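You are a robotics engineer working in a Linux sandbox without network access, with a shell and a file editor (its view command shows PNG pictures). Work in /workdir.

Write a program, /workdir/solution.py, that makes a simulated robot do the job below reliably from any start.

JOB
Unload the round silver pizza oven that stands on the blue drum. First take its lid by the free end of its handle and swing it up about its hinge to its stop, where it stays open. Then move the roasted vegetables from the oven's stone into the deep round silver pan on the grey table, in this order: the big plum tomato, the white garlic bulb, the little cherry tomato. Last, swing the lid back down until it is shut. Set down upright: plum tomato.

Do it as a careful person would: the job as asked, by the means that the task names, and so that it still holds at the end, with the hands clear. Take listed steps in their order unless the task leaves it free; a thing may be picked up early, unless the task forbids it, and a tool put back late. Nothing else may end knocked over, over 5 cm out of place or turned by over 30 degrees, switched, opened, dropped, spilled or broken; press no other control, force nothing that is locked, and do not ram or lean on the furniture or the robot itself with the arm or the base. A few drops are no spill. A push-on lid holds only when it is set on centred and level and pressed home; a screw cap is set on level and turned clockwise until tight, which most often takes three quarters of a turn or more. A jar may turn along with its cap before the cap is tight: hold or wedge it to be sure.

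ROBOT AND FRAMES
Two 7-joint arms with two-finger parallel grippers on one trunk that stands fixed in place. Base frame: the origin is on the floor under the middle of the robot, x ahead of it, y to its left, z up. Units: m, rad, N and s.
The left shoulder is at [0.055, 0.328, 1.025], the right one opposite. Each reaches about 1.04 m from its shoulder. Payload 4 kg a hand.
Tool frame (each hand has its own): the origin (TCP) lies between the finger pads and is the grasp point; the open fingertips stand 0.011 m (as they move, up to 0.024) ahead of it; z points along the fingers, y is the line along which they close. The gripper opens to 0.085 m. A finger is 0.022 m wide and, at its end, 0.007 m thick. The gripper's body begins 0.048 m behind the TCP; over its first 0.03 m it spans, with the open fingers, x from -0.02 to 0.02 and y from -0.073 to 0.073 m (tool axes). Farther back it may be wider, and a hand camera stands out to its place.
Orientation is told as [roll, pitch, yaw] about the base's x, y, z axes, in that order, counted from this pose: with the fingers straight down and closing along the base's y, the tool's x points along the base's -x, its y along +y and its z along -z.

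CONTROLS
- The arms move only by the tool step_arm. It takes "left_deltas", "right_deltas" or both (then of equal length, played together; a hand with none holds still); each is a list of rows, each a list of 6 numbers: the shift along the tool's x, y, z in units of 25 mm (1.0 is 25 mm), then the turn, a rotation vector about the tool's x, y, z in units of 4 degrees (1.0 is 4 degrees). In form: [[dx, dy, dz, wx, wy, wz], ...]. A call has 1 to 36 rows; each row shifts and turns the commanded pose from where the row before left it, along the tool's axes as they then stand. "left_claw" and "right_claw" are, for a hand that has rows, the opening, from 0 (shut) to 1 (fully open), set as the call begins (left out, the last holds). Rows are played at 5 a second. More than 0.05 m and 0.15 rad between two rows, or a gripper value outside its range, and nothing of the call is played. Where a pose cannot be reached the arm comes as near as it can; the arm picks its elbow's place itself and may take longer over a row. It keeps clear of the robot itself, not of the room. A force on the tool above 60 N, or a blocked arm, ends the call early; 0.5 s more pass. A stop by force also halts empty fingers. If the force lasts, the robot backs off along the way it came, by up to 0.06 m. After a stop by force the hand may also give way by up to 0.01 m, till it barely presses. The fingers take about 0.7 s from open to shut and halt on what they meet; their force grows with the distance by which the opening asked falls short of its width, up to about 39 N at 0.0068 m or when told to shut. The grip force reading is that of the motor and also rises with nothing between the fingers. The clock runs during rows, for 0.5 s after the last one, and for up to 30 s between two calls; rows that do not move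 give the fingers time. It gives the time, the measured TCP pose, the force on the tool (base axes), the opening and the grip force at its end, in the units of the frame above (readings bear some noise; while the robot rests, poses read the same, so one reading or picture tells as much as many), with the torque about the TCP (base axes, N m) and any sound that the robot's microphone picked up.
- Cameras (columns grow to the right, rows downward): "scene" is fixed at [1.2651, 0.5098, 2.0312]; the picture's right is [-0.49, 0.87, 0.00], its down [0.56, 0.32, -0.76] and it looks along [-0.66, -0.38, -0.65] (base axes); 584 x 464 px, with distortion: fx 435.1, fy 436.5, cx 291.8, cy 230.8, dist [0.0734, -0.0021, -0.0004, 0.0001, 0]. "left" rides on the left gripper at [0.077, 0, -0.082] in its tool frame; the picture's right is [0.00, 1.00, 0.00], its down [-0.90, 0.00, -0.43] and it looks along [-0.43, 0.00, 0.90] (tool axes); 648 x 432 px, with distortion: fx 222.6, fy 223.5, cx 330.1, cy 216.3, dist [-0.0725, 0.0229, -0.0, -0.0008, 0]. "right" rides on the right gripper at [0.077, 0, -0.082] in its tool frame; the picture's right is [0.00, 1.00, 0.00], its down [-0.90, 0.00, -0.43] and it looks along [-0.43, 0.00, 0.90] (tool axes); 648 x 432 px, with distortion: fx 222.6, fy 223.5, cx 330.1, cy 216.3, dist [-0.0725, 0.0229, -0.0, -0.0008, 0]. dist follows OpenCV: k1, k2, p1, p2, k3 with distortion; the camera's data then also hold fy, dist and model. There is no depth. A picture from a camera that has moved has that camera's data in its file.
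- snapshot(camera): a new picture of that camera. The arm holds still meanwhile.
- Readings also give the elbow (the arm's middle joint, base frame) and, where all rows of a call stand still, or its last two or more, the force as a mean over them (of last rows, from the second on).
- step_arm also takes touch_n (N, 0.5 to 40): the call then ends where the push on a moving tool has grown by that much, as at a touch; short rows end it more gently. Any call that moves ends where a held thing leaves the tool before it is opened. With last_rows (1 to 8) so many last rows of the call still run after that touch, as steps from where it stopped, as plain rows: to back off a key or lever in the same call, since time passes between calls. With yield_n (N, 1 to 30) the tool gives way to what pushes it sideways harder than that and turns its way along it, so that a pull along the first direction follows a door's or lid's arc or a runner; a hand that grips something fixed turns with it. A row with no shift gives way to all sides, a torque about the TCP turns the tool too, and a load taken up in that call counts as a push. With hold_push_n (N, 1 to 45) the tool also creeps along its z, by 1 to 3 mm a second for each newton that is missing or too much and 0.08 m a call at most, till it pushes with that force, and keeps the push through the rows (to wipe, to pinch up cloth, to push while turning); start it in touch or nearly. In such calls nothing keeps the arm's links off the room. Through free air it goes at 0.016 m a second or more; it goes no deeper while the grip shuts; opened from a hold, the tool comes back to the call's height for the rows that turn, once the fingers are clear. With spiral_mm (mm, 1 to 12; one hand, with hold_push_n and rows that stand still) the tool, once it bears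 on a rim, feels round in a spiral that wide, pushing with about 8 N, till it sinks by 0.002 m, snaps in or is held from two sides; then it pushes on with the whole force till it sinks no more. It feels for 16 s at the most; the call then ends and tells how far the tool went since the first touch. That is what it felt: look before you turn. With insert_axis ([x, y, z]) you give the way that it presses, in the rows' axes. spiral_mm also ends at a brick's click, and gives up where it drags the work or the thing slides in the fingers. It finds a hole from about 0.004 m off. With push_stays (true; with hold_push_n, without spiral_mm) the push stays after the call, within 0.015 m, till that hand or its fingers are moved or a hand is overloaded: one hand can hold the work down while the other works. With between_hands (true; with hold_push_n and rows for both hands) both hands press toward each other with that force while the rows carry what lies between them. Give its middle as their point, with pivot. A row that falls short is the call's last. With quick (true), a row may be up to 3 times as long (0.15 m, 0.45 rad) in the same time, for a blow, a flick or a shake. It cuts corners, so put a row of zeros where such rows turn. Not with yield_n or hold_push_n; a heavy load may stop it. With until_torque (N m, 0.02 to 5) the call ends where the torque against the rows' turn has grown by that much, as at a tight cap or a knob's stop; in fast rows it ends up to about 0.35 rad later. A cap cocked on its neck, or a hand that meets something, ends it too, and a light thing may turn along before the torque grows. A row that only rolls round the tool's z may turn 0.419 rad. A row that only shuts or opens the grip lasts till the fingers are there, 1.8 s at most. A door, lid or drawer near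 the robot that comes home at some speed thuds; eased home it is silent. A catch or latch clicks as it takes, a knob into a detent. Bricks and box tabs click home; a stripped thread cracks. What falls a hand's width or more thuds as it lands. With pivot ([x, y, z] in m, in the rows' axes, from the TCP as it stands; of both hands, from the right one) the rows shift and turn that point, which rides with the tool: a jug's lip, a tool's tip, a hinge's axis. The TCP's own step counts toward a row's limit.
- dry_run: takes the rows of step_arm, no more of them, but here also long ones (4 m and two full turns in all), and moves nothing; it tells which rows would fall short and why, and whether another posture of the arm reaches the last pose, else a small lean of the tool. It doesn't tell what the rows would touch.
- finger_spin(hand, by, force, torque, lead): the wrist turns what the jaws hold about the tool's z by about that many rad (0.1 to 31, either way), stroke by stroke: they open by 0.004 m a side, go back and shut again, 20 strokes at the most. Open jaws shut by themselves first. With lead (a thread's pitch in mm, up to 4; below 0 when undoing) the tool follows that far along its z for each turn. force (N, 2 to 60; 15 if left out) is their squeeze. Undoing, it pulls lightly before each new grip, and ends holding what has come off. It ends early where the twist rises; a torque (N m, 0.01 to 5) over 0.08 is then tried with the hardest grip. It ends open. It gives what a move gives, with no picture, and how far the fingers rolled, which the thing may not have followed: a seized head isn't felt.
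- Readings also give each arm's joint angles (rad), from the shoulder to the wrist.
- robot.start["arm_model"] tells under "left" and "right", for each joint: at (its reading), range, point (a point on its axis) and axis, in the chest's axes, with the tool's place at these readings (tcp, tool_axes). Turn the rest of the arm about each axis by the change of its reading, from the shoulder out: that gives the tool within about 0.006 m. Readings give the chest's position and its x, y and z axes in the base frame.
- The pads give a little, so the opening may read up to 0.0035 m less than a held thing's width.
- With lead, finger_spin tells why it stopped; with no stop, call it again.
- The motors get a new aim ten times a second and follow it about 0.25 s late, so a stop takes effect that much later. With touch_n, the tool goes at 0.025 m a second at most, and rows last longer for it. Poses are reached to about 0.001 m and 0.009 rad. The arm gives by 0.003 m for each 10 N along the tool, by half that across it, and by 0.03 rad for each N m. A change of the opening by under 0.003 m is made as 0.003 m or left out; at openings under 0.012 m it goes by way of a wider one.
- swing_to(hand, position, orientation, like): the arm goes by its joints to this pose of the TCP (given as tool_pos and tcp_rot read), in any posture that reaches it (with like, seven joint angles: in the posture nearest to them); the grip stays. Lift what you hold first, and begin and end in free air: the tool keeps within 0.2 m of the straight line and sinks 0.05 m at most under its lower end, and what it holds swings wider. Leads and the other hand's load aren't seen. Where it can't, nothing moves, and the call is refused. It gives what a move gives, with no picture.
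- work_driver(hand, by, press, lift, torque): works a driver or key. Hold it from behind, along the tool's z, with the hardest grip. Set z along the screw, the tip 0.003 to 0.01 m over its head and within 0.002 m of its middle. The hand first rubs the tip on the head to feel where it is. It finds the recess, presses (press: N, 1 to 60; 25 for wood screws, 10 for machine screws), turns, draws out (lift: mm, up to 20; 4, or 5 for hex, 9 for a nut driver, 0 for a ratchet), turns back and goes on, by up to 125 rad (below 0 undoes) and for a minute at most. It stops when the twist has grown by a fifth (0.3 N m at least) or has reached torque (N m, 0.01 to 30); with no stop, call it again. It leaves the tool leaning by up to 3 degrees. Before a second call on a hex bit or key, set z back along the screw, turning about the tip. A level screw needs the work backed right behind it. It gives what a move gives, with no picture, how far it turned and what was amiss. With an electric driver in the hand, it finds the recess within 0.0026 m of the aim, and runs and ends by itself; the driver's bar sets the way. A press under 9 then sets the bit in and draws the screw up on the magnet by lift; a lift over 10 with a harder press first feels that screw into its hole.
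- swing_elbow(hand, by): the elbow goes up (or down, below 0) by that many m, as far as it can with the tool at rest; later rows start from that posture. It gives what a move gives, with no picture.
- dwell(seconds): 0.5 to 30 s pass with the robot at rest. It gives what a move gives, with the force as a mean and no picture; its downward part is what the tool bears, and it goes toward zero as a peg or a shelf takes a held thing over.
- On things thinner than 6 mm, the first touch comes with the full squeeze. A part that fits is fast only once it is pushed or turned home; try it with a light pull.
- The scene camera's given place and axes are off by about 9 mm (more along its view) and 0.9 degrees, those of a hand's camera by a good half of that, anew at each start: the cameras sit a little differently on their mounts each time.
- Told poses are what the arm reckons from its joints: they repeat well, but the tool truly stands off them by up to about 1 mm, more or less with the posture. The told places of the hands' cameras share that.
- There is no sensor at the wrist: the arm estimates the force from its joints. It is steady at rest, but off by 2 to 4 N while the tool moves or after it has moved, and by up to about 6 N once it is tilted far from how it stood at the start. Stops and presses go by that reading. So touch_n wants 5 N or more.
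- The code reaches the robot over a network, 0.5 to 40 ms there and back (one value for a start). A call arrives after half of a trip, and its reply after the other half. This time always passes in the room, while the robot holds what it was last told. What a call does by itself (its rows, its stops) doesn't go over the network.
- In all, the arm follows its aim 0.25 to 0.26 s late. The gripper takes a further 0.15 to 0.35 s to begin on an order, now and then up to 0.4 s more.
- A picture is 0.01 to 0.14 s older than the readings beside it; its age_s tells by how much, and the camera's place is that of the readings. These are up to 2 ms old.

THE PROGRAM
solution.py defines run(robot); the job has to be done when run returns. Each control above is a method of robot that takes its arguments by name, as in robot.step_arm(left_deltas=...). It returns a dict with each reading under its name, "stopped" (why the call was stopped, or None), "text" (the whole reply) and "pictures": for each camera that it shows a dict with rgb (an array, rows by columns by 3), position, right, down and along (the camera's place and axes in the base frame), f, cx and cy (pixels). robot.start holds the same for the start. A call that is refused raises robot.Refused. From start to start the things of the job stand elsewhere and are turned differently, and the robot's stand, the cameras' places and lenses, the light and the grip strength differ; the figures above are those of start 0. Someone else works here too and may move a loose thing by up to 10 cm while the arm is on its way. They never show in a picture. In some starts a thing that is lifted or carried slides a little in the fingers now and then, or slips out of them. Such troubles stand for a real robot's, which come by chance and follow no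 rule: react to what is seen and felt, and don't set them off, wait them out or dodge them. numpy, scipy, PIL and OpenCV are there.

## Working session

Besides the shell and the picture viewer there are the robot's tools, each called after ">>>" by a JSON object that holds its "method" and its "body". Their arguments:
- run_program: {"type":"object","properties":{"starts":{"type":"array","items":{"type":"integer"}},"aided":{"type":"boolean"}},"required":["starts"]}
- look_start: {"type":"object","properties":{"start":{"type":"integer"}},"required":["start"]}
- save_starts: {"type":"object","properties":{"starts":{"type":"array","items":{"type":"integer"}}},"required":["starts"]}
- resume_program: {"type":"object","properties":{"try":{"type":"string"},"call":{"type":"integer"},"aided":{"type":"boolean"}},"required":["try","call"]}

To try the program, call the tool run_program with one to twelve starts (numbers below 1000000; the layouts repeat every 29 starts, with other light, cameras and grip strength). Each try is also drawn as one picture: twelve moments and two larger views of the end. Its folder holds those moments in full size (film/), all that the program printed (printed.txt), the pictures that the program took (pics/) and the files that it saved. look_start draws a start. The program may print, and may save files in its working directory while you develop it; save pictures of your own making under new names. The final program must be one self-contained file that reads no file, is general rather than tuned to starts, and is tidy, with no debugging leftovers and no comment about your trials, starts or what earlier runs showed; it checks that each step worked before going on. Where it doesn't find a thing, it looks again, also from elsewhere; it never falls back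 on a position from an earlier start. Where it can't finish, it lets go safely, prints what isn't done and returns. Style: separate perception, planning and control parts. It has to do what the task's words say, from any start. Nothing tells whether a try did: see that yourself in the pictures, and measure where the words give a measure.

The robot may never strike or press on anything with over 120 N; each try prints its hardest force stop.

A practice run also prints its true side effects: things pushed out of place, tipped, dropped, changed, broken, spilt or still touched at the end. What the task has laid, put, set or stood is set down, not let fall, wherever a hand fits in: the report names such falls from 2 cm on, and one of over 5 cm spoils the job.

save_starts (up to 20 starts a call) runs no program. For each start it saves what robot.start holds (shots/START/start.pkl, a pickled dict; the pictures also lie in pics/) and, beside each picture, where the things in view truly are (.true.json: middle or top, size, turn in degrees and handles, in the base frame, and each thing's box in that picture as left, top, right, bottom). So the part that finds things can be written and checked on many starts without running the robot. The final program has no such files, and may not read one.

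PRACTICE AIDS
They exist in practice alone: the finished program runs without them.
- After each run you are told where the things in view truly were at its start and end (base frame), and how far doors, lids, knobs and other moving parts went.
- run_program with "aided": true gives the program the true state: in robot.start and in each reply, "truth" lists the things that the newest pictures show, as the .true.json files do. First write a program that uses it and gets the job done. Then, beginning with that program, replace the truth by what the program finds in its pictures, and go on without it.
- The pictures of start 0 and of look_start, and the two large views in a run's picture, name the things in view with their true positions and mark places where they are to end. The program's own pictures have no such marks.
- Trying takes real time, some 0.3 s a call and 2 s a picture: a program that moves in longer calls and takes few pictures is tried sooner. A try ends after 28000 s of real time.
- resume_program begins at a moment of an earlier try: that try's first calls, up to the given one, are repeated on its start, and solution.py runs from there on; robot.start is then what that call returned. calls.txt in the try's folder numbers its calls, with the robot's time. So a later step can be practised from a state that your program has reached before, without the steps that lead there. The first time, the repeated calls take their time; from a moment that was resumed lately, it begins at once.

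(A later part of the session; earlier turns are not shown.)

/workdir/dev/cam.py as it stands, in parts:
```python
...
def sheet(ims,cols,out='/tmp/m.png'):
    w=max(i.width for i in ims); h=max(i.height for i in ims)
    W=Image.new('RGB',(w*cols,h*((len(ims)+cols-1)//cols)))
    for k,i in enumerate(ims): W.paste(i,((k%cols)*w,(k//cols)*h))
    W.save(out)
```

View /workdir/runs/007_start0/film.png

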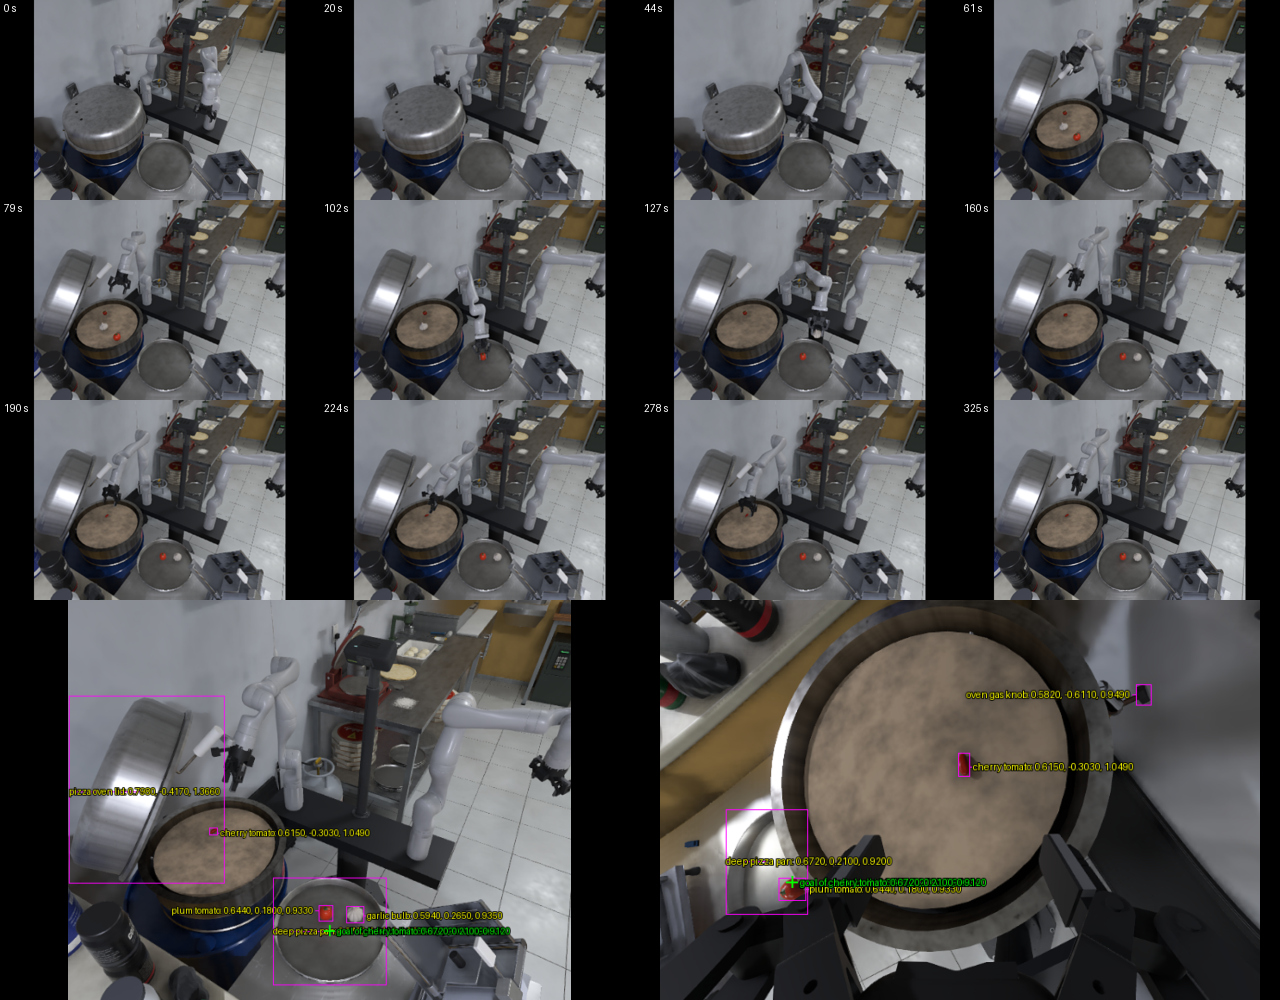

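```bash
cd /workdir; sed -n '50,56p;86,92p' runs/007_start0/calls.txt | cut -c1-200; grep -n "^class \|^def \|    def " dev/p3_plan.py | awk -F'[ (]+' '{print $1,$2,$3}' | tr '\n' ';'
cat > solution.py <<'E'
import numpy as np
def run(robot):
    h='right'; g0=robot.start[h+'_finger_gap']; w=0.049 if g0>0.07 else 0.030
    for d in (0.006,0.003,0.0,-0.003,-0.006,-0.009,-0.012):
        r=robot.step_arm(right_deltas=[[0]*6]*3,right_claw=(w+d)/0.085); a=(r[h+'_finger_gap'],r[h+'_grasp_force'])
        r=robot.dwell(seconds=1.0)
        print(round(w+d,4),a,r[h+'_finger_gap'],r[h+'_grasp_force'],r['text'][-90:].replace('\n',' '))
    r=robot.step_arm(right_deltas=[[0]*6]*3,right_claw=0.8); r=robot.snapshot(camera='right'); print([t for t in r['truth'] if 'tomato' in t['name']])
E
```

```text
50 85.4 s snapshot
51 86.7 s step_arm
52 89.2 s step_arm
53 91.1 s step_arm
54 92.1 s dwell
55 93.6 s step_arm
56 93.6 s snapshot
86 147.0 s snapshot
87 148.1 s step_arm
88 150.4 s step_arm
89 152.1 s step_arm
90 153.1 s dwell
91 154.1 s dwell
92 156.2 s step_arm
34:def rotation_between start,;42:def glide start,;51:def backed pose,;56:def strain ease):;61:def tip_length gap):;66:def hand_centres position,;72:class Arm: ;75: def __init__;88: def forward;100: def solve;116: def slack;119: def centres;127:def outside *excesses):;132:def box_distance points,;136:def segment_distance points,;143:class World: ;151: def room_axes;154: def in_room;157: def table_middle;160: def distance;182: def without;185: def in_sight;192:class Stage: ;198: def only;203:class Plan: ;212: def poses;216:def grip_offset kind,;226:def delivery world,;249:class Planner: ;252: def __init__;257: def clearances;268: def arm_clearances;276: def ease;284: def hand_ease;293: def follow;303: def search;311: def varied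;346: def look;350: def build;361: def rest;366: def crowding;369: def build;378: def aloofness;385: def back_off;398: def swing_lid;408: def build;423: def transfer;428: def build;441: def set_down;445: def build;455: def route;464: def free;488: def hop;499:def shortened way,;
```

>>> {"method": "resume_program", "body": {"try": "007_start0", "call": 88, "aided": true}}

```text
start 0: the program ran to its end; ended at 173 s after 16 calls; force stops 0; side effects: cherry tomato broken; picture: runs/008_start0/film.png
truly, at the start (base frame, m): pizza oven lid middle [0.665, -0.239, 1.183], turned to -0.0 degrees (shut 0.0, open 58.0); deep pizza pan middle [0.672, 0.21, 0.92], turned -145.0 degrees; oven thermometer needle middle [0.453, -0.126, 0.928], turned to 13.0 degrees (shut 0.0, open 250.0); slicer carriage middle [0.684, 0.514, 1.09], slid to 0.0 (shut 0.0, open 0.13); oven gas knob middle [0.582, -0.611, 0.949], turned to -0.0 degrees (shut 0.0, open 180.0); slicer gauge plate middle [0.63, 0.633, 1.069], slid to 0.0 (shut 0.0, open 0.008); slicer food pusher middle [0.714, 0.583, 1.102], slid to -0.0 (shut 0.0, open 0.15); crumpled paper towel middle [0.665, -0.518, 0.872], its own corners [[0.614, -0.485, 0.869], [0.607, -0.536, 0.869], [0.715, -0.552, 0.869], [0.723, -0.501, 0.868]], 99% lying open; slicer thickness knob middle [0.615, 0.693, 1.011], turned to 0.0 degrees (shut 0.0, open 180.0)
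truly, at the end (base frame, m): pizza oven lid middle [0.798, -0.417, 1.366], turned to 57.8 degrees (shut 0.0, open 58.0); plum tomato middle [0.644, 0.18, 0.933]; deep pizza pan middle [0.672, 0.21, 0.92], turned -145.0 degrees; garlic bulb middle [0.594, 0.265, 0.935], turned 68.0 degrees; cherry tomato middle [0.608, -0.328, 1.058], turned 132.0 degrees; oven thermometer needle middle [0.453, -0.126, 0.928], turned to 13.0 degrees (shut 0.0, open 250.0)
truly, parts that move: pizza oven lid turns from 0 (shut) to 58 (open) degrees: -0 at the start, -0 to 58 on the way, 57.8 at the end; oven thermometer needle turns from 0 (shut) to 250 (open) degrees: 13 at the start, 13 to 13 on the way, 13 at the end; slicer carriage slides from 0 (shut) to 130 (open) mm: 0 at the start, 0 to 0 on the way, 0 at the end; oven gas knob turns from 0 (shut) to 180 (open) degrees: -0 at the start, -0 to -0 on the way, -0 at the end; slicer gauge plate slides from 0 (shut) to 8 (open) mm: 0 at the start, 0 to 0 on the way, 0 at the end; slicer food pusher slides from 0 (shut) to 150 (open) mm: -0 at the start, -0 to -0 on the way, -0 at the end; slicer thickness knob turns from 0 (shut) to 180 (open) degrees: 0 at the start, 0 to 0 on the way, 0 at the end
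0.036 (0.0364, 0.0) 0.0364 0.0 [-0.0002, -0.0001, 1.0249] chest axes: [[1.0, 0.0, 0.0], [0.0, 1.0, 0.0], [0.0, 0.0, 1.0]]
0.033 (0.0332, 0.1) 0.0332 0.0 [-0.0002, -0.0001, 1.0249] chest axes: [[1.0, 0.0, 0.0], [0.0, 1.0, 0.0], [0.0, 0.0, 1.0]]
0.03 (0.0304, 0.1) 0.0304 0.2 [-0.0002, -0.0001, 1.0249] chest axes: [[1.0, 0.0, 0.0], [0.0, 1.0, 0.0], [0.0, 0.0, 1.0]]
0.027 (0.036, 1.2) 0.0268 0.1 [-0.0002, -0.0001, 1.0249] chest axes: [[1.0, 0.0, 0.0], [0.0, 1.0, 0.0], [0.0, 0.0, 1.0]]
0.024 (0.0248, 1.9) 0.0248 1.5 [-0.0002, -0.0001, 1.0249] chest axes: [[1.0, 0.0, 0.0], [0.0, 1.0, 0.0], [0.0, 0.0, 1.0]]
0.021 (0.0236, 8.8) 0.0236 8.4 [-0.0002, -0.0001, 1.0249] chest axes: [[1.0, 0.0, 0.0], [0.0, 1.0, 0.0], [0.0, 0.0, 1.0]]
0.018 (0.0224, 16.8) 0.0224 16.7 [-0.0002, -0.0001, 1.0249] chest axes: [[1.0, 0.0, 0.0], [0.0, 1.0, 0.0], [0.0, 0.0, 1.0]]
[{'name': 'cherry tomato', 'centre': [0.608, -0.328, 1.058], 'size': [0.03, 0.03, 0.027], 'yaw': 132.0, 'tilt': 1, 'foot_top_z': [1.044, 1.071]}]
```

>>> {"method": "resume_program", "body": {"try": "007_start0", "call": 52, "aided": true}}

```text
start 0: the program ran to its end; ended at 111 s after 16 calls; force stops 0; side effects: none; picture: runs/009_start0/film.png
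truly, at the start (base frame, m): pizza oven lid middle [0.665, -0.239, 1.183], turned to -0.0 degrees (shut 0.0, open 58.0); deep pizza pan middle [0.672, 0.21, 0.92], turned -145.0 degrees; oven thermometer needle middle [0.453, -0.126, 0.928], turned to 13.0 degrees (shut 0.0, open 250.0); slicer carriage middle [0.684, 0.514, 1.09], slid to 0.0 (shut 0.0, open 0.13); oven gas knob middle [0.582, -0.611, 0.949], turned to -0.0 degrees (shut 0.0, open 180.0); slicer gauge plate middle [0.63, 0.633, 1.069], slid to 0.0 (shut 0.0, open 0.008); slicer food pusher middle [0.714, 0.583, 1.102], slid to -0.0 (shut 0.0, open 0.15); crumpled paper towel middle [0.665, -0.518, 0.872], its own corners [[0.614, -0.485, 0.869], [0.607, -0.536, 0.869], [0.715, -0.552, 0.869], [0.723, -0.501, 0.868]], 99% lying open; slicer thickness knob middle [0.615, 0.693, 1.011], turned to 0.0 degrees (shut 0.0, open 180.0)
truly, at the end (base frame, m): pizza oven lid middle [0.798, -0.417, 1.366], turned to 57.8 degrees (shut 0.0, open 58.0); plum tomato middle [0.743, -0.102, 1.068]; deep pizza pan middle [0.672, 0.21, 0.92], turned -145.0 degrees; garlic bulb middle [0.713, -0.242, 1.07], turned 54.0 degrees; cherry tomato middle [0.608, -0.328, 1.058], turned 132.0 degrees; oven thermometer needle middle [0.453, -0.126, 0.928], turned to 13.0 degrees (shut 0.0, open 250.0); black padded pouch middle [1.069, 0.031, 1.067]; yeast jar middle [1.102, -0.118, 1.115], turned -30.0 degrees; annatto jar middle [1.102, -0.118, 1.246], turned -120.0 degrees; tall oregano tin middle [1.118, 0.138, 1.104], turned -70.0 degrees
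truly, parts that move: pizza oven lid turns from 0 (shut) to 58 (open) degrees: -0 at the start, -0 to 58 on the way, 57.8 at the end; oven thermometer needle turns from 0 (shut) to 250 (open) degrees: 13 at the start, 13 to 13 on the way, 13 at the end; slicer carriage slides from 0 (shut) to 130 (open) mm: 0 at the start, 0 to 0 on the way, 0 at the end; oven gas knob turns from 0 (shut) to 180 (open) degrees: -0 at the start, -0 to -0 on the way, -0 at the end; slicer gauge plate slides from 0 (shut) to 8 (open) mm: 0 at the start, 0 to 0 on the way, 0 at the end; slicer food pusher slides from 0 (shut) to 150 (open) mm: -0 at the start, -0 to -0 on the way, -0 at the end; slicer thickness knob turns from 0 (shut) to 180 (open) degrees: 0 at the start, 0 to 0 on the way, 0 at the end
0.055 (0.0552, 0.1) 0.0552 0.0 [-0.0002, -0.0001, 1.0249] chest axes: [[1.0, 0.0, 0.0], [0.0, 1.0, 0.0], [0.0, 0.0, 1.0]]
0.052 (0.052, 0.1) 0.052 0.1 [-0.0002, -0.0001, 1.0249] chest axes: [[1.0, 0.0, 0.0], [0.0, 1.0, 0.0], [0.0, 0.0, 1.0]]
0.049 (0.0492, 0.0) 0.0492 0.0 [-0.0002, -0.0001, 1.0249] chest axes: [[1.0, 0.0, 0.0], [0.0, 1.0, 0.0], [0.0, 0.0, 1.0]]
0.046 (0.046, 0.7) 0.046 0.7 [-0.0002, -0.0001, 1.0249] chest axes: [[1.0, 0.0, 0.0], [0.0, 1.0, 0.0], [0.0, 0.0, 1.0]]
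0.043 (0.0436, 4.8) 0.0436 4.8 [-0.0002, -0.0001, 1.0249] chest axes: [[1.0, 0.0, 0.0], [0.0, 1.0, 0.0], [0.0, 0.0, 1.0]]
0.04 (0.042, 9.3) 0.042 9.3 2, -0.0001, 1.0249] chest axes: [[1.0, 0.0, 0.0001], [0.0, 1.0, 0.0], [-0.0001, 0.0, 1.0]]
0.037 (0.04, 15.6) 0.04 15.7 [-0.0002, -0.0001, 1.0249] chest axes: [[1.0, 0.0, 0.0], [0.0, 1.0, 0.0], [0.0, 0.0, 1.0]]
[{'name': 'plum tomato', 'centre': [0.743, -0.102, 1.068], 'corners': [[0.766, -0.1, 1.07], [0.741, -0.079, 1.07], [0.72, -0.106, 1.07], [0.745, -0.124, 1.07]], 'top_z': 1.096}]
```

```bash
cd /workdir; cat > solution.py <<'E'
import numpy as np
def run(robot):
    h='right'
    for w in (0.024,0.032,0.0225,0.032,0.021):
        r=robot.step_arm(right_deltas=[[0]*6]*3,right_claw=w/0.085); a=(r[h+'_finger_gap'],r[h+'_grasp_force'],r['time'])
        r=robot.dwell(seconds=1.0)
        print(w,a,r[h+'_finger_gap'],r[h+'_grasp_force'])
        if w<0.03:
            r=robot.step_arm(right_deltas=[[0,0,-1,0,0,0]]*2+[[0,1.2,0,0,0,0],[0,-1.2,0,0,0,0],[1.2,0,0,0,0,0],[-1.2,0,0,0,0,0]]*2)
            r=robot.snapshot(camera='right'); print('  ',r[h+'_finger_gap'],r[h+'_grasp_force'],r[h+'_tool_pos'],[t['centre'] for t in r['truth'] if 'cherry' in t['name']])
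            r=robot.step_arm(right_deltas=[[0,0,.5,0,0,0]]*4)
    r=robot.step_arm(right_deltas=[[0]*6]*3,right_claw=0.8); r=robot.snapshot(camera='right'); print([t for t in r['truth'] if 'tomato' in t['name']])
E
```

```text
(no output)
```

>>> {"method": "resume_program", "body": {"try": "007_start0", "call": 88, "aided": true}}

```text
start 0: the program crashed; ended at 157 s after 4 calls; force stops 0; side effects: cherry tomato is still touched; picture: runs/010_start0/film.png
truly, at the start (base frame, m): pizza oven lid middle [0.665, -0.239, 1.183], turned to -0.0 degrees (shut 0.0, open 58.0); deep pizza pan middle [0.672, 0.21, 0.92], turned -145.0 degrees; oven thermometer needle middle [0.453, -0.126, 0.928], turned to 13.0 degrees (shut 0.0, open 250.0); slicer carriage middle [0.684, 0.514, 1.09], slid to 0.0 (shut 0.0, open 0.13); oven gas knob middle [0.582, -0.611, 0.949], turned to -0.0 degrees (shut 0.0, open 180.0); slicer gauge plate middle [0.63, 0.633, 1.069], slid to 0.0 (shut 0.0, open 0.008); slicer food pusher middle [0.714, 0.583, 1.102], slid to -0.0 (shut 0.0, open 0.15); crumpled paper towel middle [0.665, -0.518, 0.872], its own corners [[0.614, -0.485, 0.869], [0.607, -0.536, 0.869], [0.715, -0.552, 0.869], [0.723, -0.501, 0.868]], 99% lying open; slicer thickness knob middle [0.615, 0.693, 1.011], turned to 0.0 degrees (shut 0.0, open 180.0)
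truly, at the end (base frame, m): pizza oven lid middle [0.798, -0.417, 1.366], turned to 57.8 degrees (shut 0.0, open 58.0); plum tomato middle [0.644, 0.18, 0.933]; deep pizza pan middle [0.672, 0.21, 0.92], turned -145.0 degrees; garlic bulb middle [0.594, 0.265, 0.935], turned 68.0 degrees; cherry tomato middle [0.586, -0.316, 1.101], turned 132.0 degrees; oven gas knob middle [0.582, -0.611, 0.949], turned to -0.0 degrees (shut 0.0, open 180.0)
truly, parts that move: pizza oven lid turns from 0 (shut) to 58 (open) degrees: -0 at the start, -0 to 57.8 on the way, 57.8 at the end; oven thermometer needle turns from 0 (shut) to 250 (open) degrees: 13 at the start, 13 to 13 on the way, 13 at the end; slicer carriage slides from 0 (shut) to 130 (open) mm: 0 at the start, 0 to 0 on the way, 0 at the end; oven gas knob turns from 0 (shut) to 180 (open) degrees: -0 at the start, -0 to -0 on the way, -0 at the end; slicer gauge plate slides from 0 (shut) to 8 (open) mm: 0 at the start, 0 to 0 on the way, 0 at the end; slicer food pusher slides from 0 (shut) to 150 (open) mm: -0 at the start, -0 to -0 on the way, -0 at the end; slicer thickness knob turns from 0 (shut) to 180 (open) degrees: 0 at the start, 0 to 0 on the way, 0 at the end
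0.024 (0.0272, 10.0, 152.6) 0.0272 9.8
Traceback (most recent call last):
  File "solution.py", line 10, in run
    r=robot.snapshot(camera='right'); print('  ',r[h+'_finger_gap'],r[h+'_grasp_force'],r[h+'_tool_pos'],[t['centre'] for t in r['truth'] if 'cherry' in t['name']])
                                                 ~^^^^^^^^^^^^^^^^^
KeyError: 'right_finger_gap'
```

```bash
cd /workdir; cat > solution.py <<'E'
import numpy as np
def run(robot):
    h='right'
    for w in (0.033,0.0295,0.026,0.036,0.028,0.036,0.027,0.036,0.026,0.036,0.025,0.036,0.024,0.036,0.028,0.036,0.026):
        r=robot.step_arm(right_deltas=[[0]*6]*3,right_claw=w/0.085); a=(r[h+'_finger_gap'],r[h+'_grasp_force'],r['time'])
        r=robot.dwell(seconds=1.0)
        print(w,a,r[h+'_finger_gap'],r[h+'_grasp_force'],[k for k in r if 'right' not in k and 'left' not in k] if w==0.033 else '')
        if w in (0.0295,0.024,0.026): robot.snapshot(camera='right')
    r=robot.step_arm(right_deltas=[[0]*6]*3,right_claw=0.8); r=robot.snapshot(camera='right'); print(list(r),[t for t in r['truth'] if 'tomato' in t['name']])
E
```

```text
(no output)
```

>>> {"method": "resume_program", "body": {"try": "007_start0", "call": 88, "aided": true}}

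```text
start 0: the program ran to its end; ended at 203 s after 41 calls; force stops 0; side effects: cherry tomato broken; picture: runs/011_start0/film.png
truly, at the start (base frame, m): pizza oven lid middle [0.665, -0.239, 1.183], turned to -0.0 degrees (shut 0.0, open 58.0); deep pizza pan middle [0.672, 0.21, 0.92], turned -145.0 degrees; oven thermometer needle middle [0.453, -0.126, 0.928], turned to 13.0 degrees (shut 0.0, open 250.0); slicer carriage middle [0.684, 0.514, 1.09], slid to 0.0 (shut 0.0, open 0.13); oven gas knob middle [0.582, -0.611, 0.949], turned to -0.0 degrees (shut 0.0, open 180.0); slicer gauge plate middle [0.63, 0.633, 1.069], slid to 0.0 (shut 0.0, open 0.008); slicer food pusher middle [0.714, 0.583, 1.102], slid to -0.0 (shut 0.0, open 0.15); crumpled paper towel middle [0.665, -0.518, 0.872], its own corners [[0.614, -0.485, 0.869], [0.607, -0.536, 0.869], [0.715, -0.552, 0.869], [0.723, -0.501, 0.868]], 99% lying open; slicer thickness knob middle [0.615, 0.693, 1.011], turned to 0.0 degrees (shut 0.0, open 180.0)
truly, at the end (base frame, m): pizza oven lid middle [0.798, -0.417, 1.366], turned to 57.8 degrees (shut 0.0, open 58.0); plum tomato middle [0.644, 0.18, 0.933]; deep pizza pan middle [0.672, 0.21, 0.92], turned -145.0 degrees; garlic bulb middle [0.594, 0.265, 0.935], turned 68.0 degrees; cherry tomato middle [0.608, -0.328, 1.058], turned 132.0 degrees
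truly, parts that move: pizza oven lid turns from 0 (shut) to 58 (open) degrees: -0 at the start, -0 to 57.8 on the way, 57.8 at the end; oven thermometer needle turns from 0 (shut) to 250 (open) degrees: 13 at the start, 13 to 13 on the way, 13 at the end; slicer carriage slides from 0 (shut) to 130 (open) mm: 0 at the start, 0 to 0 on the way, 0 at the end; oven gas knob turns from 0 (shut) to 180 (open) degrees: -0 at the start, -0 to -0 on the way, -0 at the end; slicer gauge plate slides from 0 (shut) to 8 (open) mm: 0 at the start, 0 to 0 on the way, 0 at the end; slicer food pusher slides from 0 (shut) to 150 (open) mm: -0 at the start, -0 to -0 on the way, -0 at the end; slicer thickness knob turns from 0 (shut) to 180 (open) degrees: 0 at the start, 0 to 0 on the way, 0 at the end
0.033 (0.0332, 0.0, 152.1) 0.0332 0.0 ['stopped', 'text', 'time', 'chest position', 'chest axes', 'truth', 'pictures']
0.0295 (0.0292, 0.1, 154.7) 0.0292 0.0 
0.026 (0.0276, 14.2, 157.3) 0.0264 0.2 
0.036 (0.0364, 0.1, 160.4) 0.0364 0.1 
0.028 (0.0284, 0.0, 163.4) 0.0284 0.2 
0.036 (0.0364, 0.1, 166.4) 0.0364 0.0 
0.027 (0.0272, 0.0, 169.2) 0.0272 0.2 
0.036 (0.0364, 0.0, 172.2) 0.0364 0.1 
0.026 (0.0264, 0.1, 175.2) 0.0264 0.6 
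0.036 (0.0364, 0.1, 178.2) 0.0364 0.0 
0.025 (0.0252, 0.0, 181.7) 0.0252 0.0 
0.036 (0.0364, 0.1, 184.7) 0.0364 0.1 
0.024 (0.0244, 0.1, 187.7) 0.0244 0.0 
0.036 (0.0364, 0.1, 190.7) 0.0364 0.0 
0.028 (0.0284, 0.0, 193.7) 0.0284 0.0 
0.036 (0.0364, 0.1, 196.5) 0.0364 0.0 
0.026 (0.0264, 0.0, 199.5) 0.0264 0.0 
['stopped', 'text', 'taken', 'truth', 'pictures'] [{'name': 'plum tomato', 'centre': [0.644, 0.18, 0.933], 'corners': [[0.667, 0.178, 0.936], [0.646, 0.203, 0.936], [0.621, 0.182, 0.936], [0.642, 0.157, 0.936]], 'top_z': 0.961}, {'name': 'cherry tomato', 'centre': [0.608, -0.328, 1.058], 'size': [0.03, 0.03, 0.027], 'yaw': 132.0, 'tilt': 1, 'foot_top_z': [1.044, 1.071]}]
```

```bash
cd /workdir; ls runs/011_start0/pics runs/010_start0/pics runs/008_start0/pics | grep png; python3 - <<'E'
import glob,sys
sys.path.insert(0,'dev')
from PIL import Image
from cam import sheet
F=sorted(glob.glob('runs/011_start0/pics/*right.png'))+sorted(glob.glob('runs/010_start0/pics/*right.png'))[-1:]+sorted(glob.glob('runs/008_start0/pics/*right.png'))[-1:]
print(F)
sheet([Image.open(f).convert('RGB').crop((250,220,410,360)).resize((480,420),Image.BICUBIC) for f in F],4)
E
```

```text
130_right.png
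117_right.png
118_right.png
121_right.png
136_right.png
146_right.png
156_right.png
158_right.png
['runs/011_start0/pics/118_right.png', 'runs/011_start0/pics/121_right.png', 'runs/011_start0/pics/136_right.png', 'runs/011_start0/pics/146_right.png', 'runs/011_start0/pics/156_right.png', 'runs/011_start0/pics/158_right.png', 'runs/010_start0/pics/117_right.png', 'runs/008_start0/pics/130_right.png']
```

View /tmp/m.png

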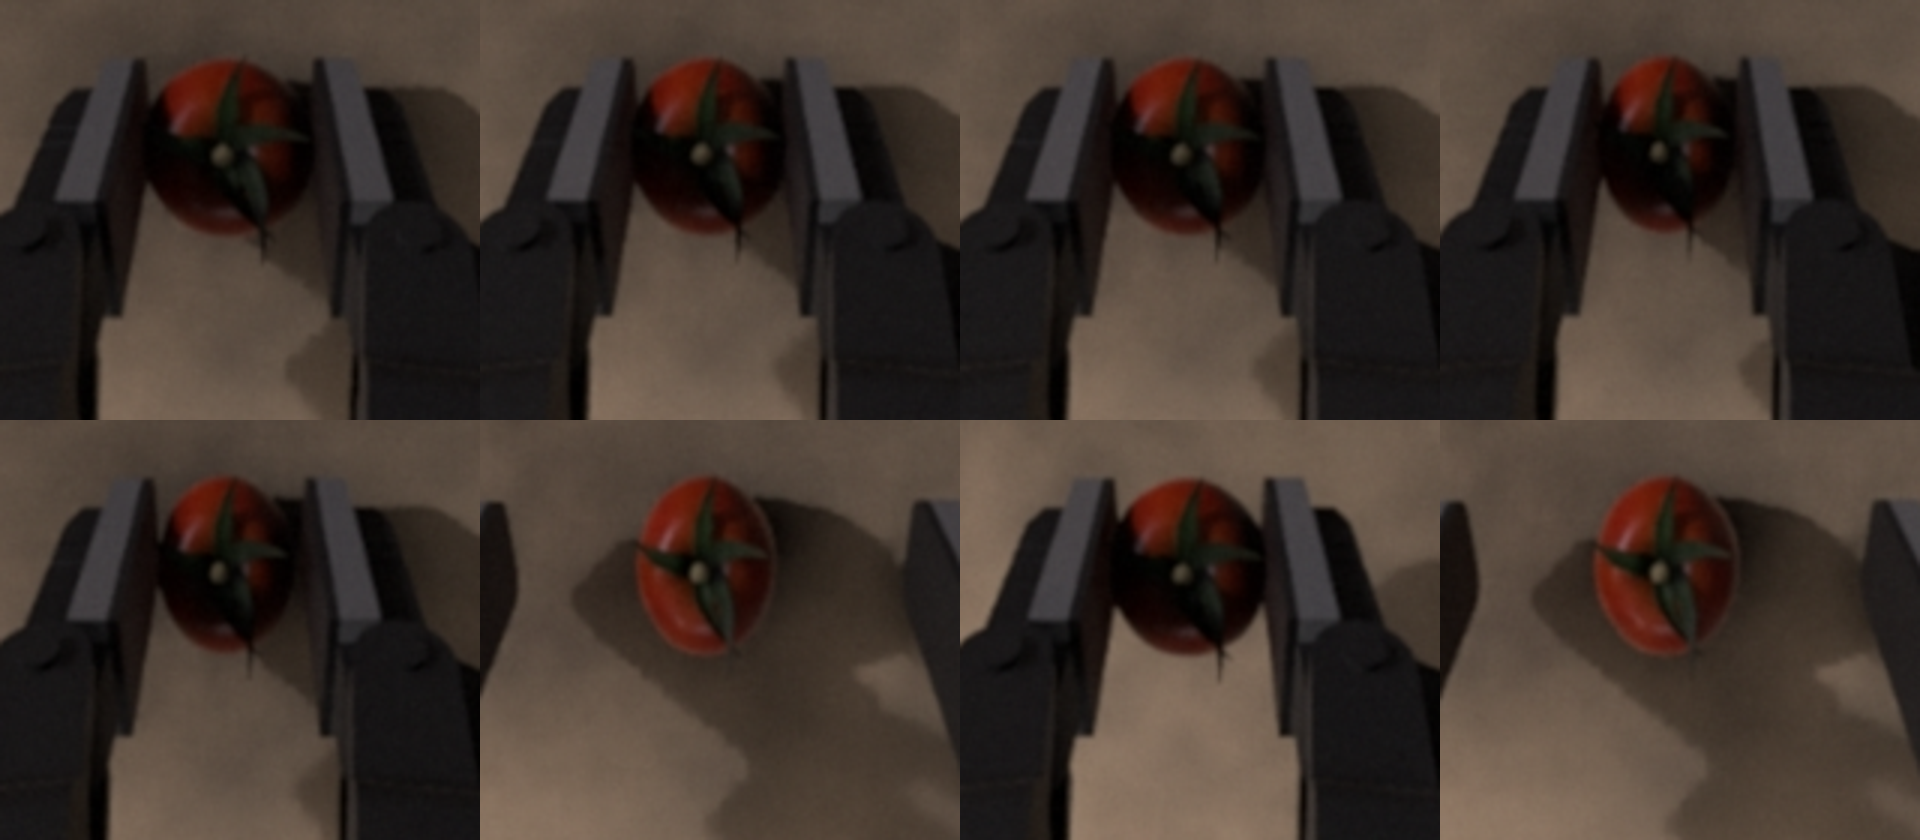

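```bash
cd /workdir; cat > dev/e4.py <<'E'
import numpy as np
def run(robot):
    h='right'
    def show(r): print(f"{r['time']:.1f}:{r[h+'_finger_gap']}/{r[h+'_grasp_force']}",end='  ')
    def width():
        r=robot.snapshot(camera='right'); a=r['pictures']['right']['rgb'].astype(float)[215:330,280:380]
        m=(a[...,0]>1.9*a[...,1]+6); print('px',m.any(0).sum(),m.any(1).sum(),[t['centre'] for t in r['truth'] if 'cherry' in t['name']])
    width()
    for w in WS:
        print('ask',w,end=' ')
        show(robot.step_arm(right_deltas=[[0.004,0,0,0,0,0]],right_claw=w/0.085))
        for k in range(6): show(robot.dwell(seconds=0.5))
        print()
    show(robot.step_arm(right_deltas=[[0,0,-1,0,0,0]]*2+[[0,1.2,0,0,0,0],[0,-1.2,0,0,0,0],[1.2,0,0,0,0,0],[-1.2,0,0,0,0,0]]*2)); width()
    show(robot.step_arm(right_deltas=[[0,0,.5,0,0,0]]*4))
    show(robot.step_arm(right_deltas=[[0]*6]*3,right_claw=0.7)); width()
E
(echo "WS=[0.028]"; cat dev/e4.py) > solution.py
```

```text
(no output)
```

>>> {"method": "resume_program", "body": {"try": "007_start0", "call": 88, "aided": true}}

```text
start 0: the program ran to its end; ended at 163 s after 13 calls; force stops 0; side effects: none; picture: runs/012_start0/film.png
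truly, at the start (base frame, m): pizza oven lid middle [0.665, -0.239, 1.183], turned to -0.0 degrees (shut 0.0, open 58.0); deep pizza pan middle [0.672, 0.21, 0.92], turned -145.0 degrees; oven thermometer needle middle [0.453, -0.126, 0.928], turned to 13.0 degrees (shut 0.0, open 250.0); slicer carriage middle [0.684, 0.514, 1.09], slid to 0.0 (shut 0.0, open 0.13); oven gas knob middle [0.582, -0.611, 0.949], turned to -0.0 degrees (shut 0.0, open 180.0); slicer gauge plate middle [0.63, 0.633, 1.069], slid to 0.0 (shut 0.0, open 0.008); slicer food pusher middle [0.714, 0.583, 1.102], slid to -0.0 (shut 0.0, open 0.15); crumpled paper towel middle [0.665, -0.518, 0.872], its own corners [[0.614, -0.485, 0.869], [0.607, -0.536, 0.869], [0.715, -0.552, 0.869], [0.723, -0.501, 0.868]], 99% lying open; slicer thickness knob middle [0.615, 0.693, 1.011], turned to 0.0 degrees (shut 0.0, open 180.0)
truly, at the end (base frame, m): pizza oven lid middle [0.798, -0.417, 1.366], turned to 57.8 degrees (shut 0.0, open 58.0); plum tomato middle [0.644, 0.18, 0.933]; deep pizza pan middle [0.672, 0.21, 0.92], turned -145.0 degrees; garlic bulb middle [0.594, 0.265, 0.935], turned 68.0 degrees; cherry tomato middle [0.607, -0.327, 1.058], turned 132.0 degrees
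truly, parts that move: pizza oven lid turns from 0 (shut) to 58 (open) degrees: -0 at the start, -0 to 57.8 on the way, 57.8 at the end; oven thermometer needle turns from 0 (shut) to 250 (open) degrees: 13 at the start, 13 to 13 on the way, 13 at the end; slicer carriage slides from 0 (shut) to 130 (open) mm: 0 at the start, 0 to 0 on the way, 0 at the end; oven gas knob turns from 0 (shut) to 180 (open) degrees: -0 at the start, -0 to -0 on the way, -0 at the end; slicer gauge plate slides from 0 (shut) to 8 (open) mm: 0 at the start, 0 to 0 on the way, 0 at the end; slicer food pusher slides from 0 (shut) to 150 (open) mm: -0 at the start, -0 to -0 on the way, -0 at the end; slicer thickness knob turns from 0 (shut) to 180 (open) degrees: 0 at the start, 0 to 0 on the way, 0 at the end
px 56 58 [[0.608, -0.328, 1.058]]
ask 0.028 151.8:0.0288/1.2  152.8:0.0288/1.0  153.8:0.0288/1.3  154.8:0.0288/1.0  155.8:0.0288/1.3  156.8:0.0288/0.4  157.8:0.0288/1.0  
160.3:0.0288/0.6  px 55 55 [[0.586, -0.316, 1.101]]
161.6:0.0288/1.5  163.1:0.0596/0.1  px 56 57 [[0.607, -0.327, 1.058]]
```

```bash
cd /workdir; (echo "WS=[0.026]"; cat dev/e4.py) > solution.py
```

```text
(no output)
```

>>> {"method": "resume_program", "body": {"try": "007_start0", "call": 88, "aided": true}}

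```text
start 0: the program ran to its end; ended at 163 s after 13 calls; force stops 0; side effects: none; picture: runs/013_start0/film.png
truly, at the start (base frame, m): pizza oven lid middle [0.665, -0.239, 1.183], turned to -0.0 degrees (shut 0.0, open 58.0); deep pizza pan middle [0.672, 0.21, 0.92], turned -145.0 degrees; oven thermometer needle middle [0.453, -0.126, 0.928], turned to 13.0 degrees (shut 0.0, open 250.0); slicer carriage middle [0.684, 0.514, 1.09], slid to 0.0 (shut 0.0, open 0.13); oven gas knob middle [0.582, -0.611, 0.949], turned to -0.0 degrees (shut 0.0, open 180.0); slicer gauge plate middle [0.63, 0.633, 1.069], slid to 0.0 (shut 0.0, open 0.008); slicer food pusher middle [0.714, 0.583, 1.102], slid to -0.0 (shut 0.0, open 0.15); crumpled paper towel middle [0.665, -0.518, 0.872], its own corners [[0.614, -0.485, 0.869], [0.607, -0.536, 0.869], [0.715, -0.552, 0.869], [0.723, -0.501, 0.868]], 99% lying open; slicer thickness knob middle [0.615, 0.693, 1.011], turned to 0.0 degrees (shut 0.0, open 180.0)
truly, at the end (base frame, m): pizza oven lid middle [0.798, -0.417, 1.366], turned to 57.8 degrees (shut 0.0, open 58.0); plum tomato middle [0.644, 0.18, 0.933]; deep pizza pan middle [0.672, 0.21, 0.92], turned -145.0 degrees; garlic bulb middle [0.594, 0.265, 0.935], turned 68.0 degrees; cherry tomato middle [0.607, -0.327, 1.058], turned 127.0 degrees
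truly, parts that move: pizza oven lid turns from 0 (shut) to 58 (open) degrees: -0 at the start, -0 to 57.8 on the way, 57.8 at the end; oven thermometer needle turns from 0 (shut) to 250 (open) degrees: 13 at the start, 13 to 13 on the way, 13 at the end; slicer carriage slides from 0 (shut) to 130 (open) mm: 0 at the start, 0 to 0 on the way, 0 at the end; oven gas knob turns from 0 (shut) to 180 (open) degrees: -0 at the start, -0 to -0 on the way, -0 at the end; slicer gauge plate slides from 0 (shut) to 8 (open) mm: 0 at the start, 0 to 0 on the way, 0 at the end; slicer food pusher slides from 0 (shut) to 150 (open) mm: -0 at the start, -0 to -0 on the way, -0 at the end; slicer thickness knob turns from 0 (shut) to 180 (open) degrees: 0 at the start, 0 to 0 on the way, 0 at the end
px 56 58 [[0.608, -0.328, 1.058]]
ask 0.026 151.8:0.0276/6.5  152.8:0.0276/6.4  153.8:0.0276/6.7  154.8:0.0276/6.4  155.8:0.0276/6.7  156.8:0.0276/5.8  157.8:0.0276/6.4  
160.3:0.0272/6.0  px 53 57 [[0.585, -0.316, 1.1]]
161.6:0.0272/7.0  163.3:0.0596/0.1  px 56 58 [[0.607, -0.327, 1.058]]
```

```bash
cd /workdir; (echo "WS=[0.024]"; cat dev/e4.py) > solution.py
```

```text
(no output)
```

>>> {"method": "resume_program", "body": {"try": "007_start0", "call": 88, "aided": true}}

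```text
start 0: the program ran to its end; ended at 164 s after 13 calls; force stops 0; side effects: none; picture: runs/014_start0/film.png
truly, at the start (base frame, m): pizza oven lid middle [0.665, -0.239, 1.183], turned to -0.0 degrees (shut 0.0, open 58.0); deep pizza pan middle [0.672, 0.21, 0.92], turned -145.0 degrees; oven thermometer needle middle [0.453, -0.126, 0.928], turned to 13.0 degrees (shut 0.0, open 250.0); slicer carriage middle [0.684, 0.514, 1.09], slid to 0.0 (shut 0.0, open 0.13); oven gas knob middle [0.582, -0.611, 0.949], turned to -0.0 degrees (shut 0.0, open 180.0); slicer gauge plate middle [0.63, 0.633, 1.069], slid to 0.0 (shut 0.0, open 0.008); slicer food pusher middle [0.714, 0.583, 1.102], slid to -0.0 (shut 0.0, open 0.15); crumpled paper towel middle [0.665, -0.518, 0.872], its own corners [[0.614, -0.485, 0.869], [0.607, -0.536, 0.869], [0.715, -0.552, 0.869], [0.723, -0.501, 0.868]], 99% lying open; slicer thickness knob middle [0.615, 0.693, 1.011], turned to 0.0 degrees (shut 0.0, open 180.0)
truly, at the end (base frame, m): pizza oven lid middle [0.798, -0.417, 1.366], turned to 57.8 degrees (shut 0.0, open 58.0); plum tomato middle [0.644, 0.18, 0.933]; deep pizza pan middle [0.672, 0.21, 0.92], turned -145.0 degrees; garlic bulb middle [0.594, 0.265, 0.935], turned 68.0 degrees; cherry tomato middle [0.608, -0.327, 1.058], turned 132.0 degrees
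truly, parts that move: pizza oven lid turns from 0 (shut) to 58 (open) degrees: -0 at the start, -0 to 57.8 on the way, 57.8 at the end; oven thermometer needle turns from 0 (shut) to 250 (open) degrees: 13 at the start, 13 to 13 on the way, 13 at the end; slicer carriage slides from 0 (shut) to 130 (open) mm: 0 at the start, 0 to 0 on the way, 0 at the end; oven gas knob turns from 0 (shut) to 180 (open) degrees: -0 at the start, -0 to -0 on the way, -0 at the end; slicer gauge plate slides from 0 (shut) to 8 (open) mm: 0 at the start, 0 to 0 on the way, 0 at the end; slicer food pusher slides from 0 (shut) to 150 (open) mm: -0 at the start, -0 to -0 on the way, -0 at the end; slicer thickness knob turns from 0 (shut) to 180 (open) degrees: 0 at the start, 0 to 0 on the way, 0 at the end
px 56 58 [[0.608, -0.328, 1.058]]
ask 0.024 152.3:0.0272/10.1  153.3:0.0272/9.8  154.3:0.0272/10.1  155.3:0.0272/9.8  156.3:0.0272/10.1  157.3:0.0272/9.2  158.3:0.0272/9.8  
160.8:0.0272/9.5  px 50 57 [[0.586, -0.316, 1.101]]
162.1:0.0272/10.4  163.8:0.06/0.1  px 56 58 [[0.608, -0.327, 1.058]]
```

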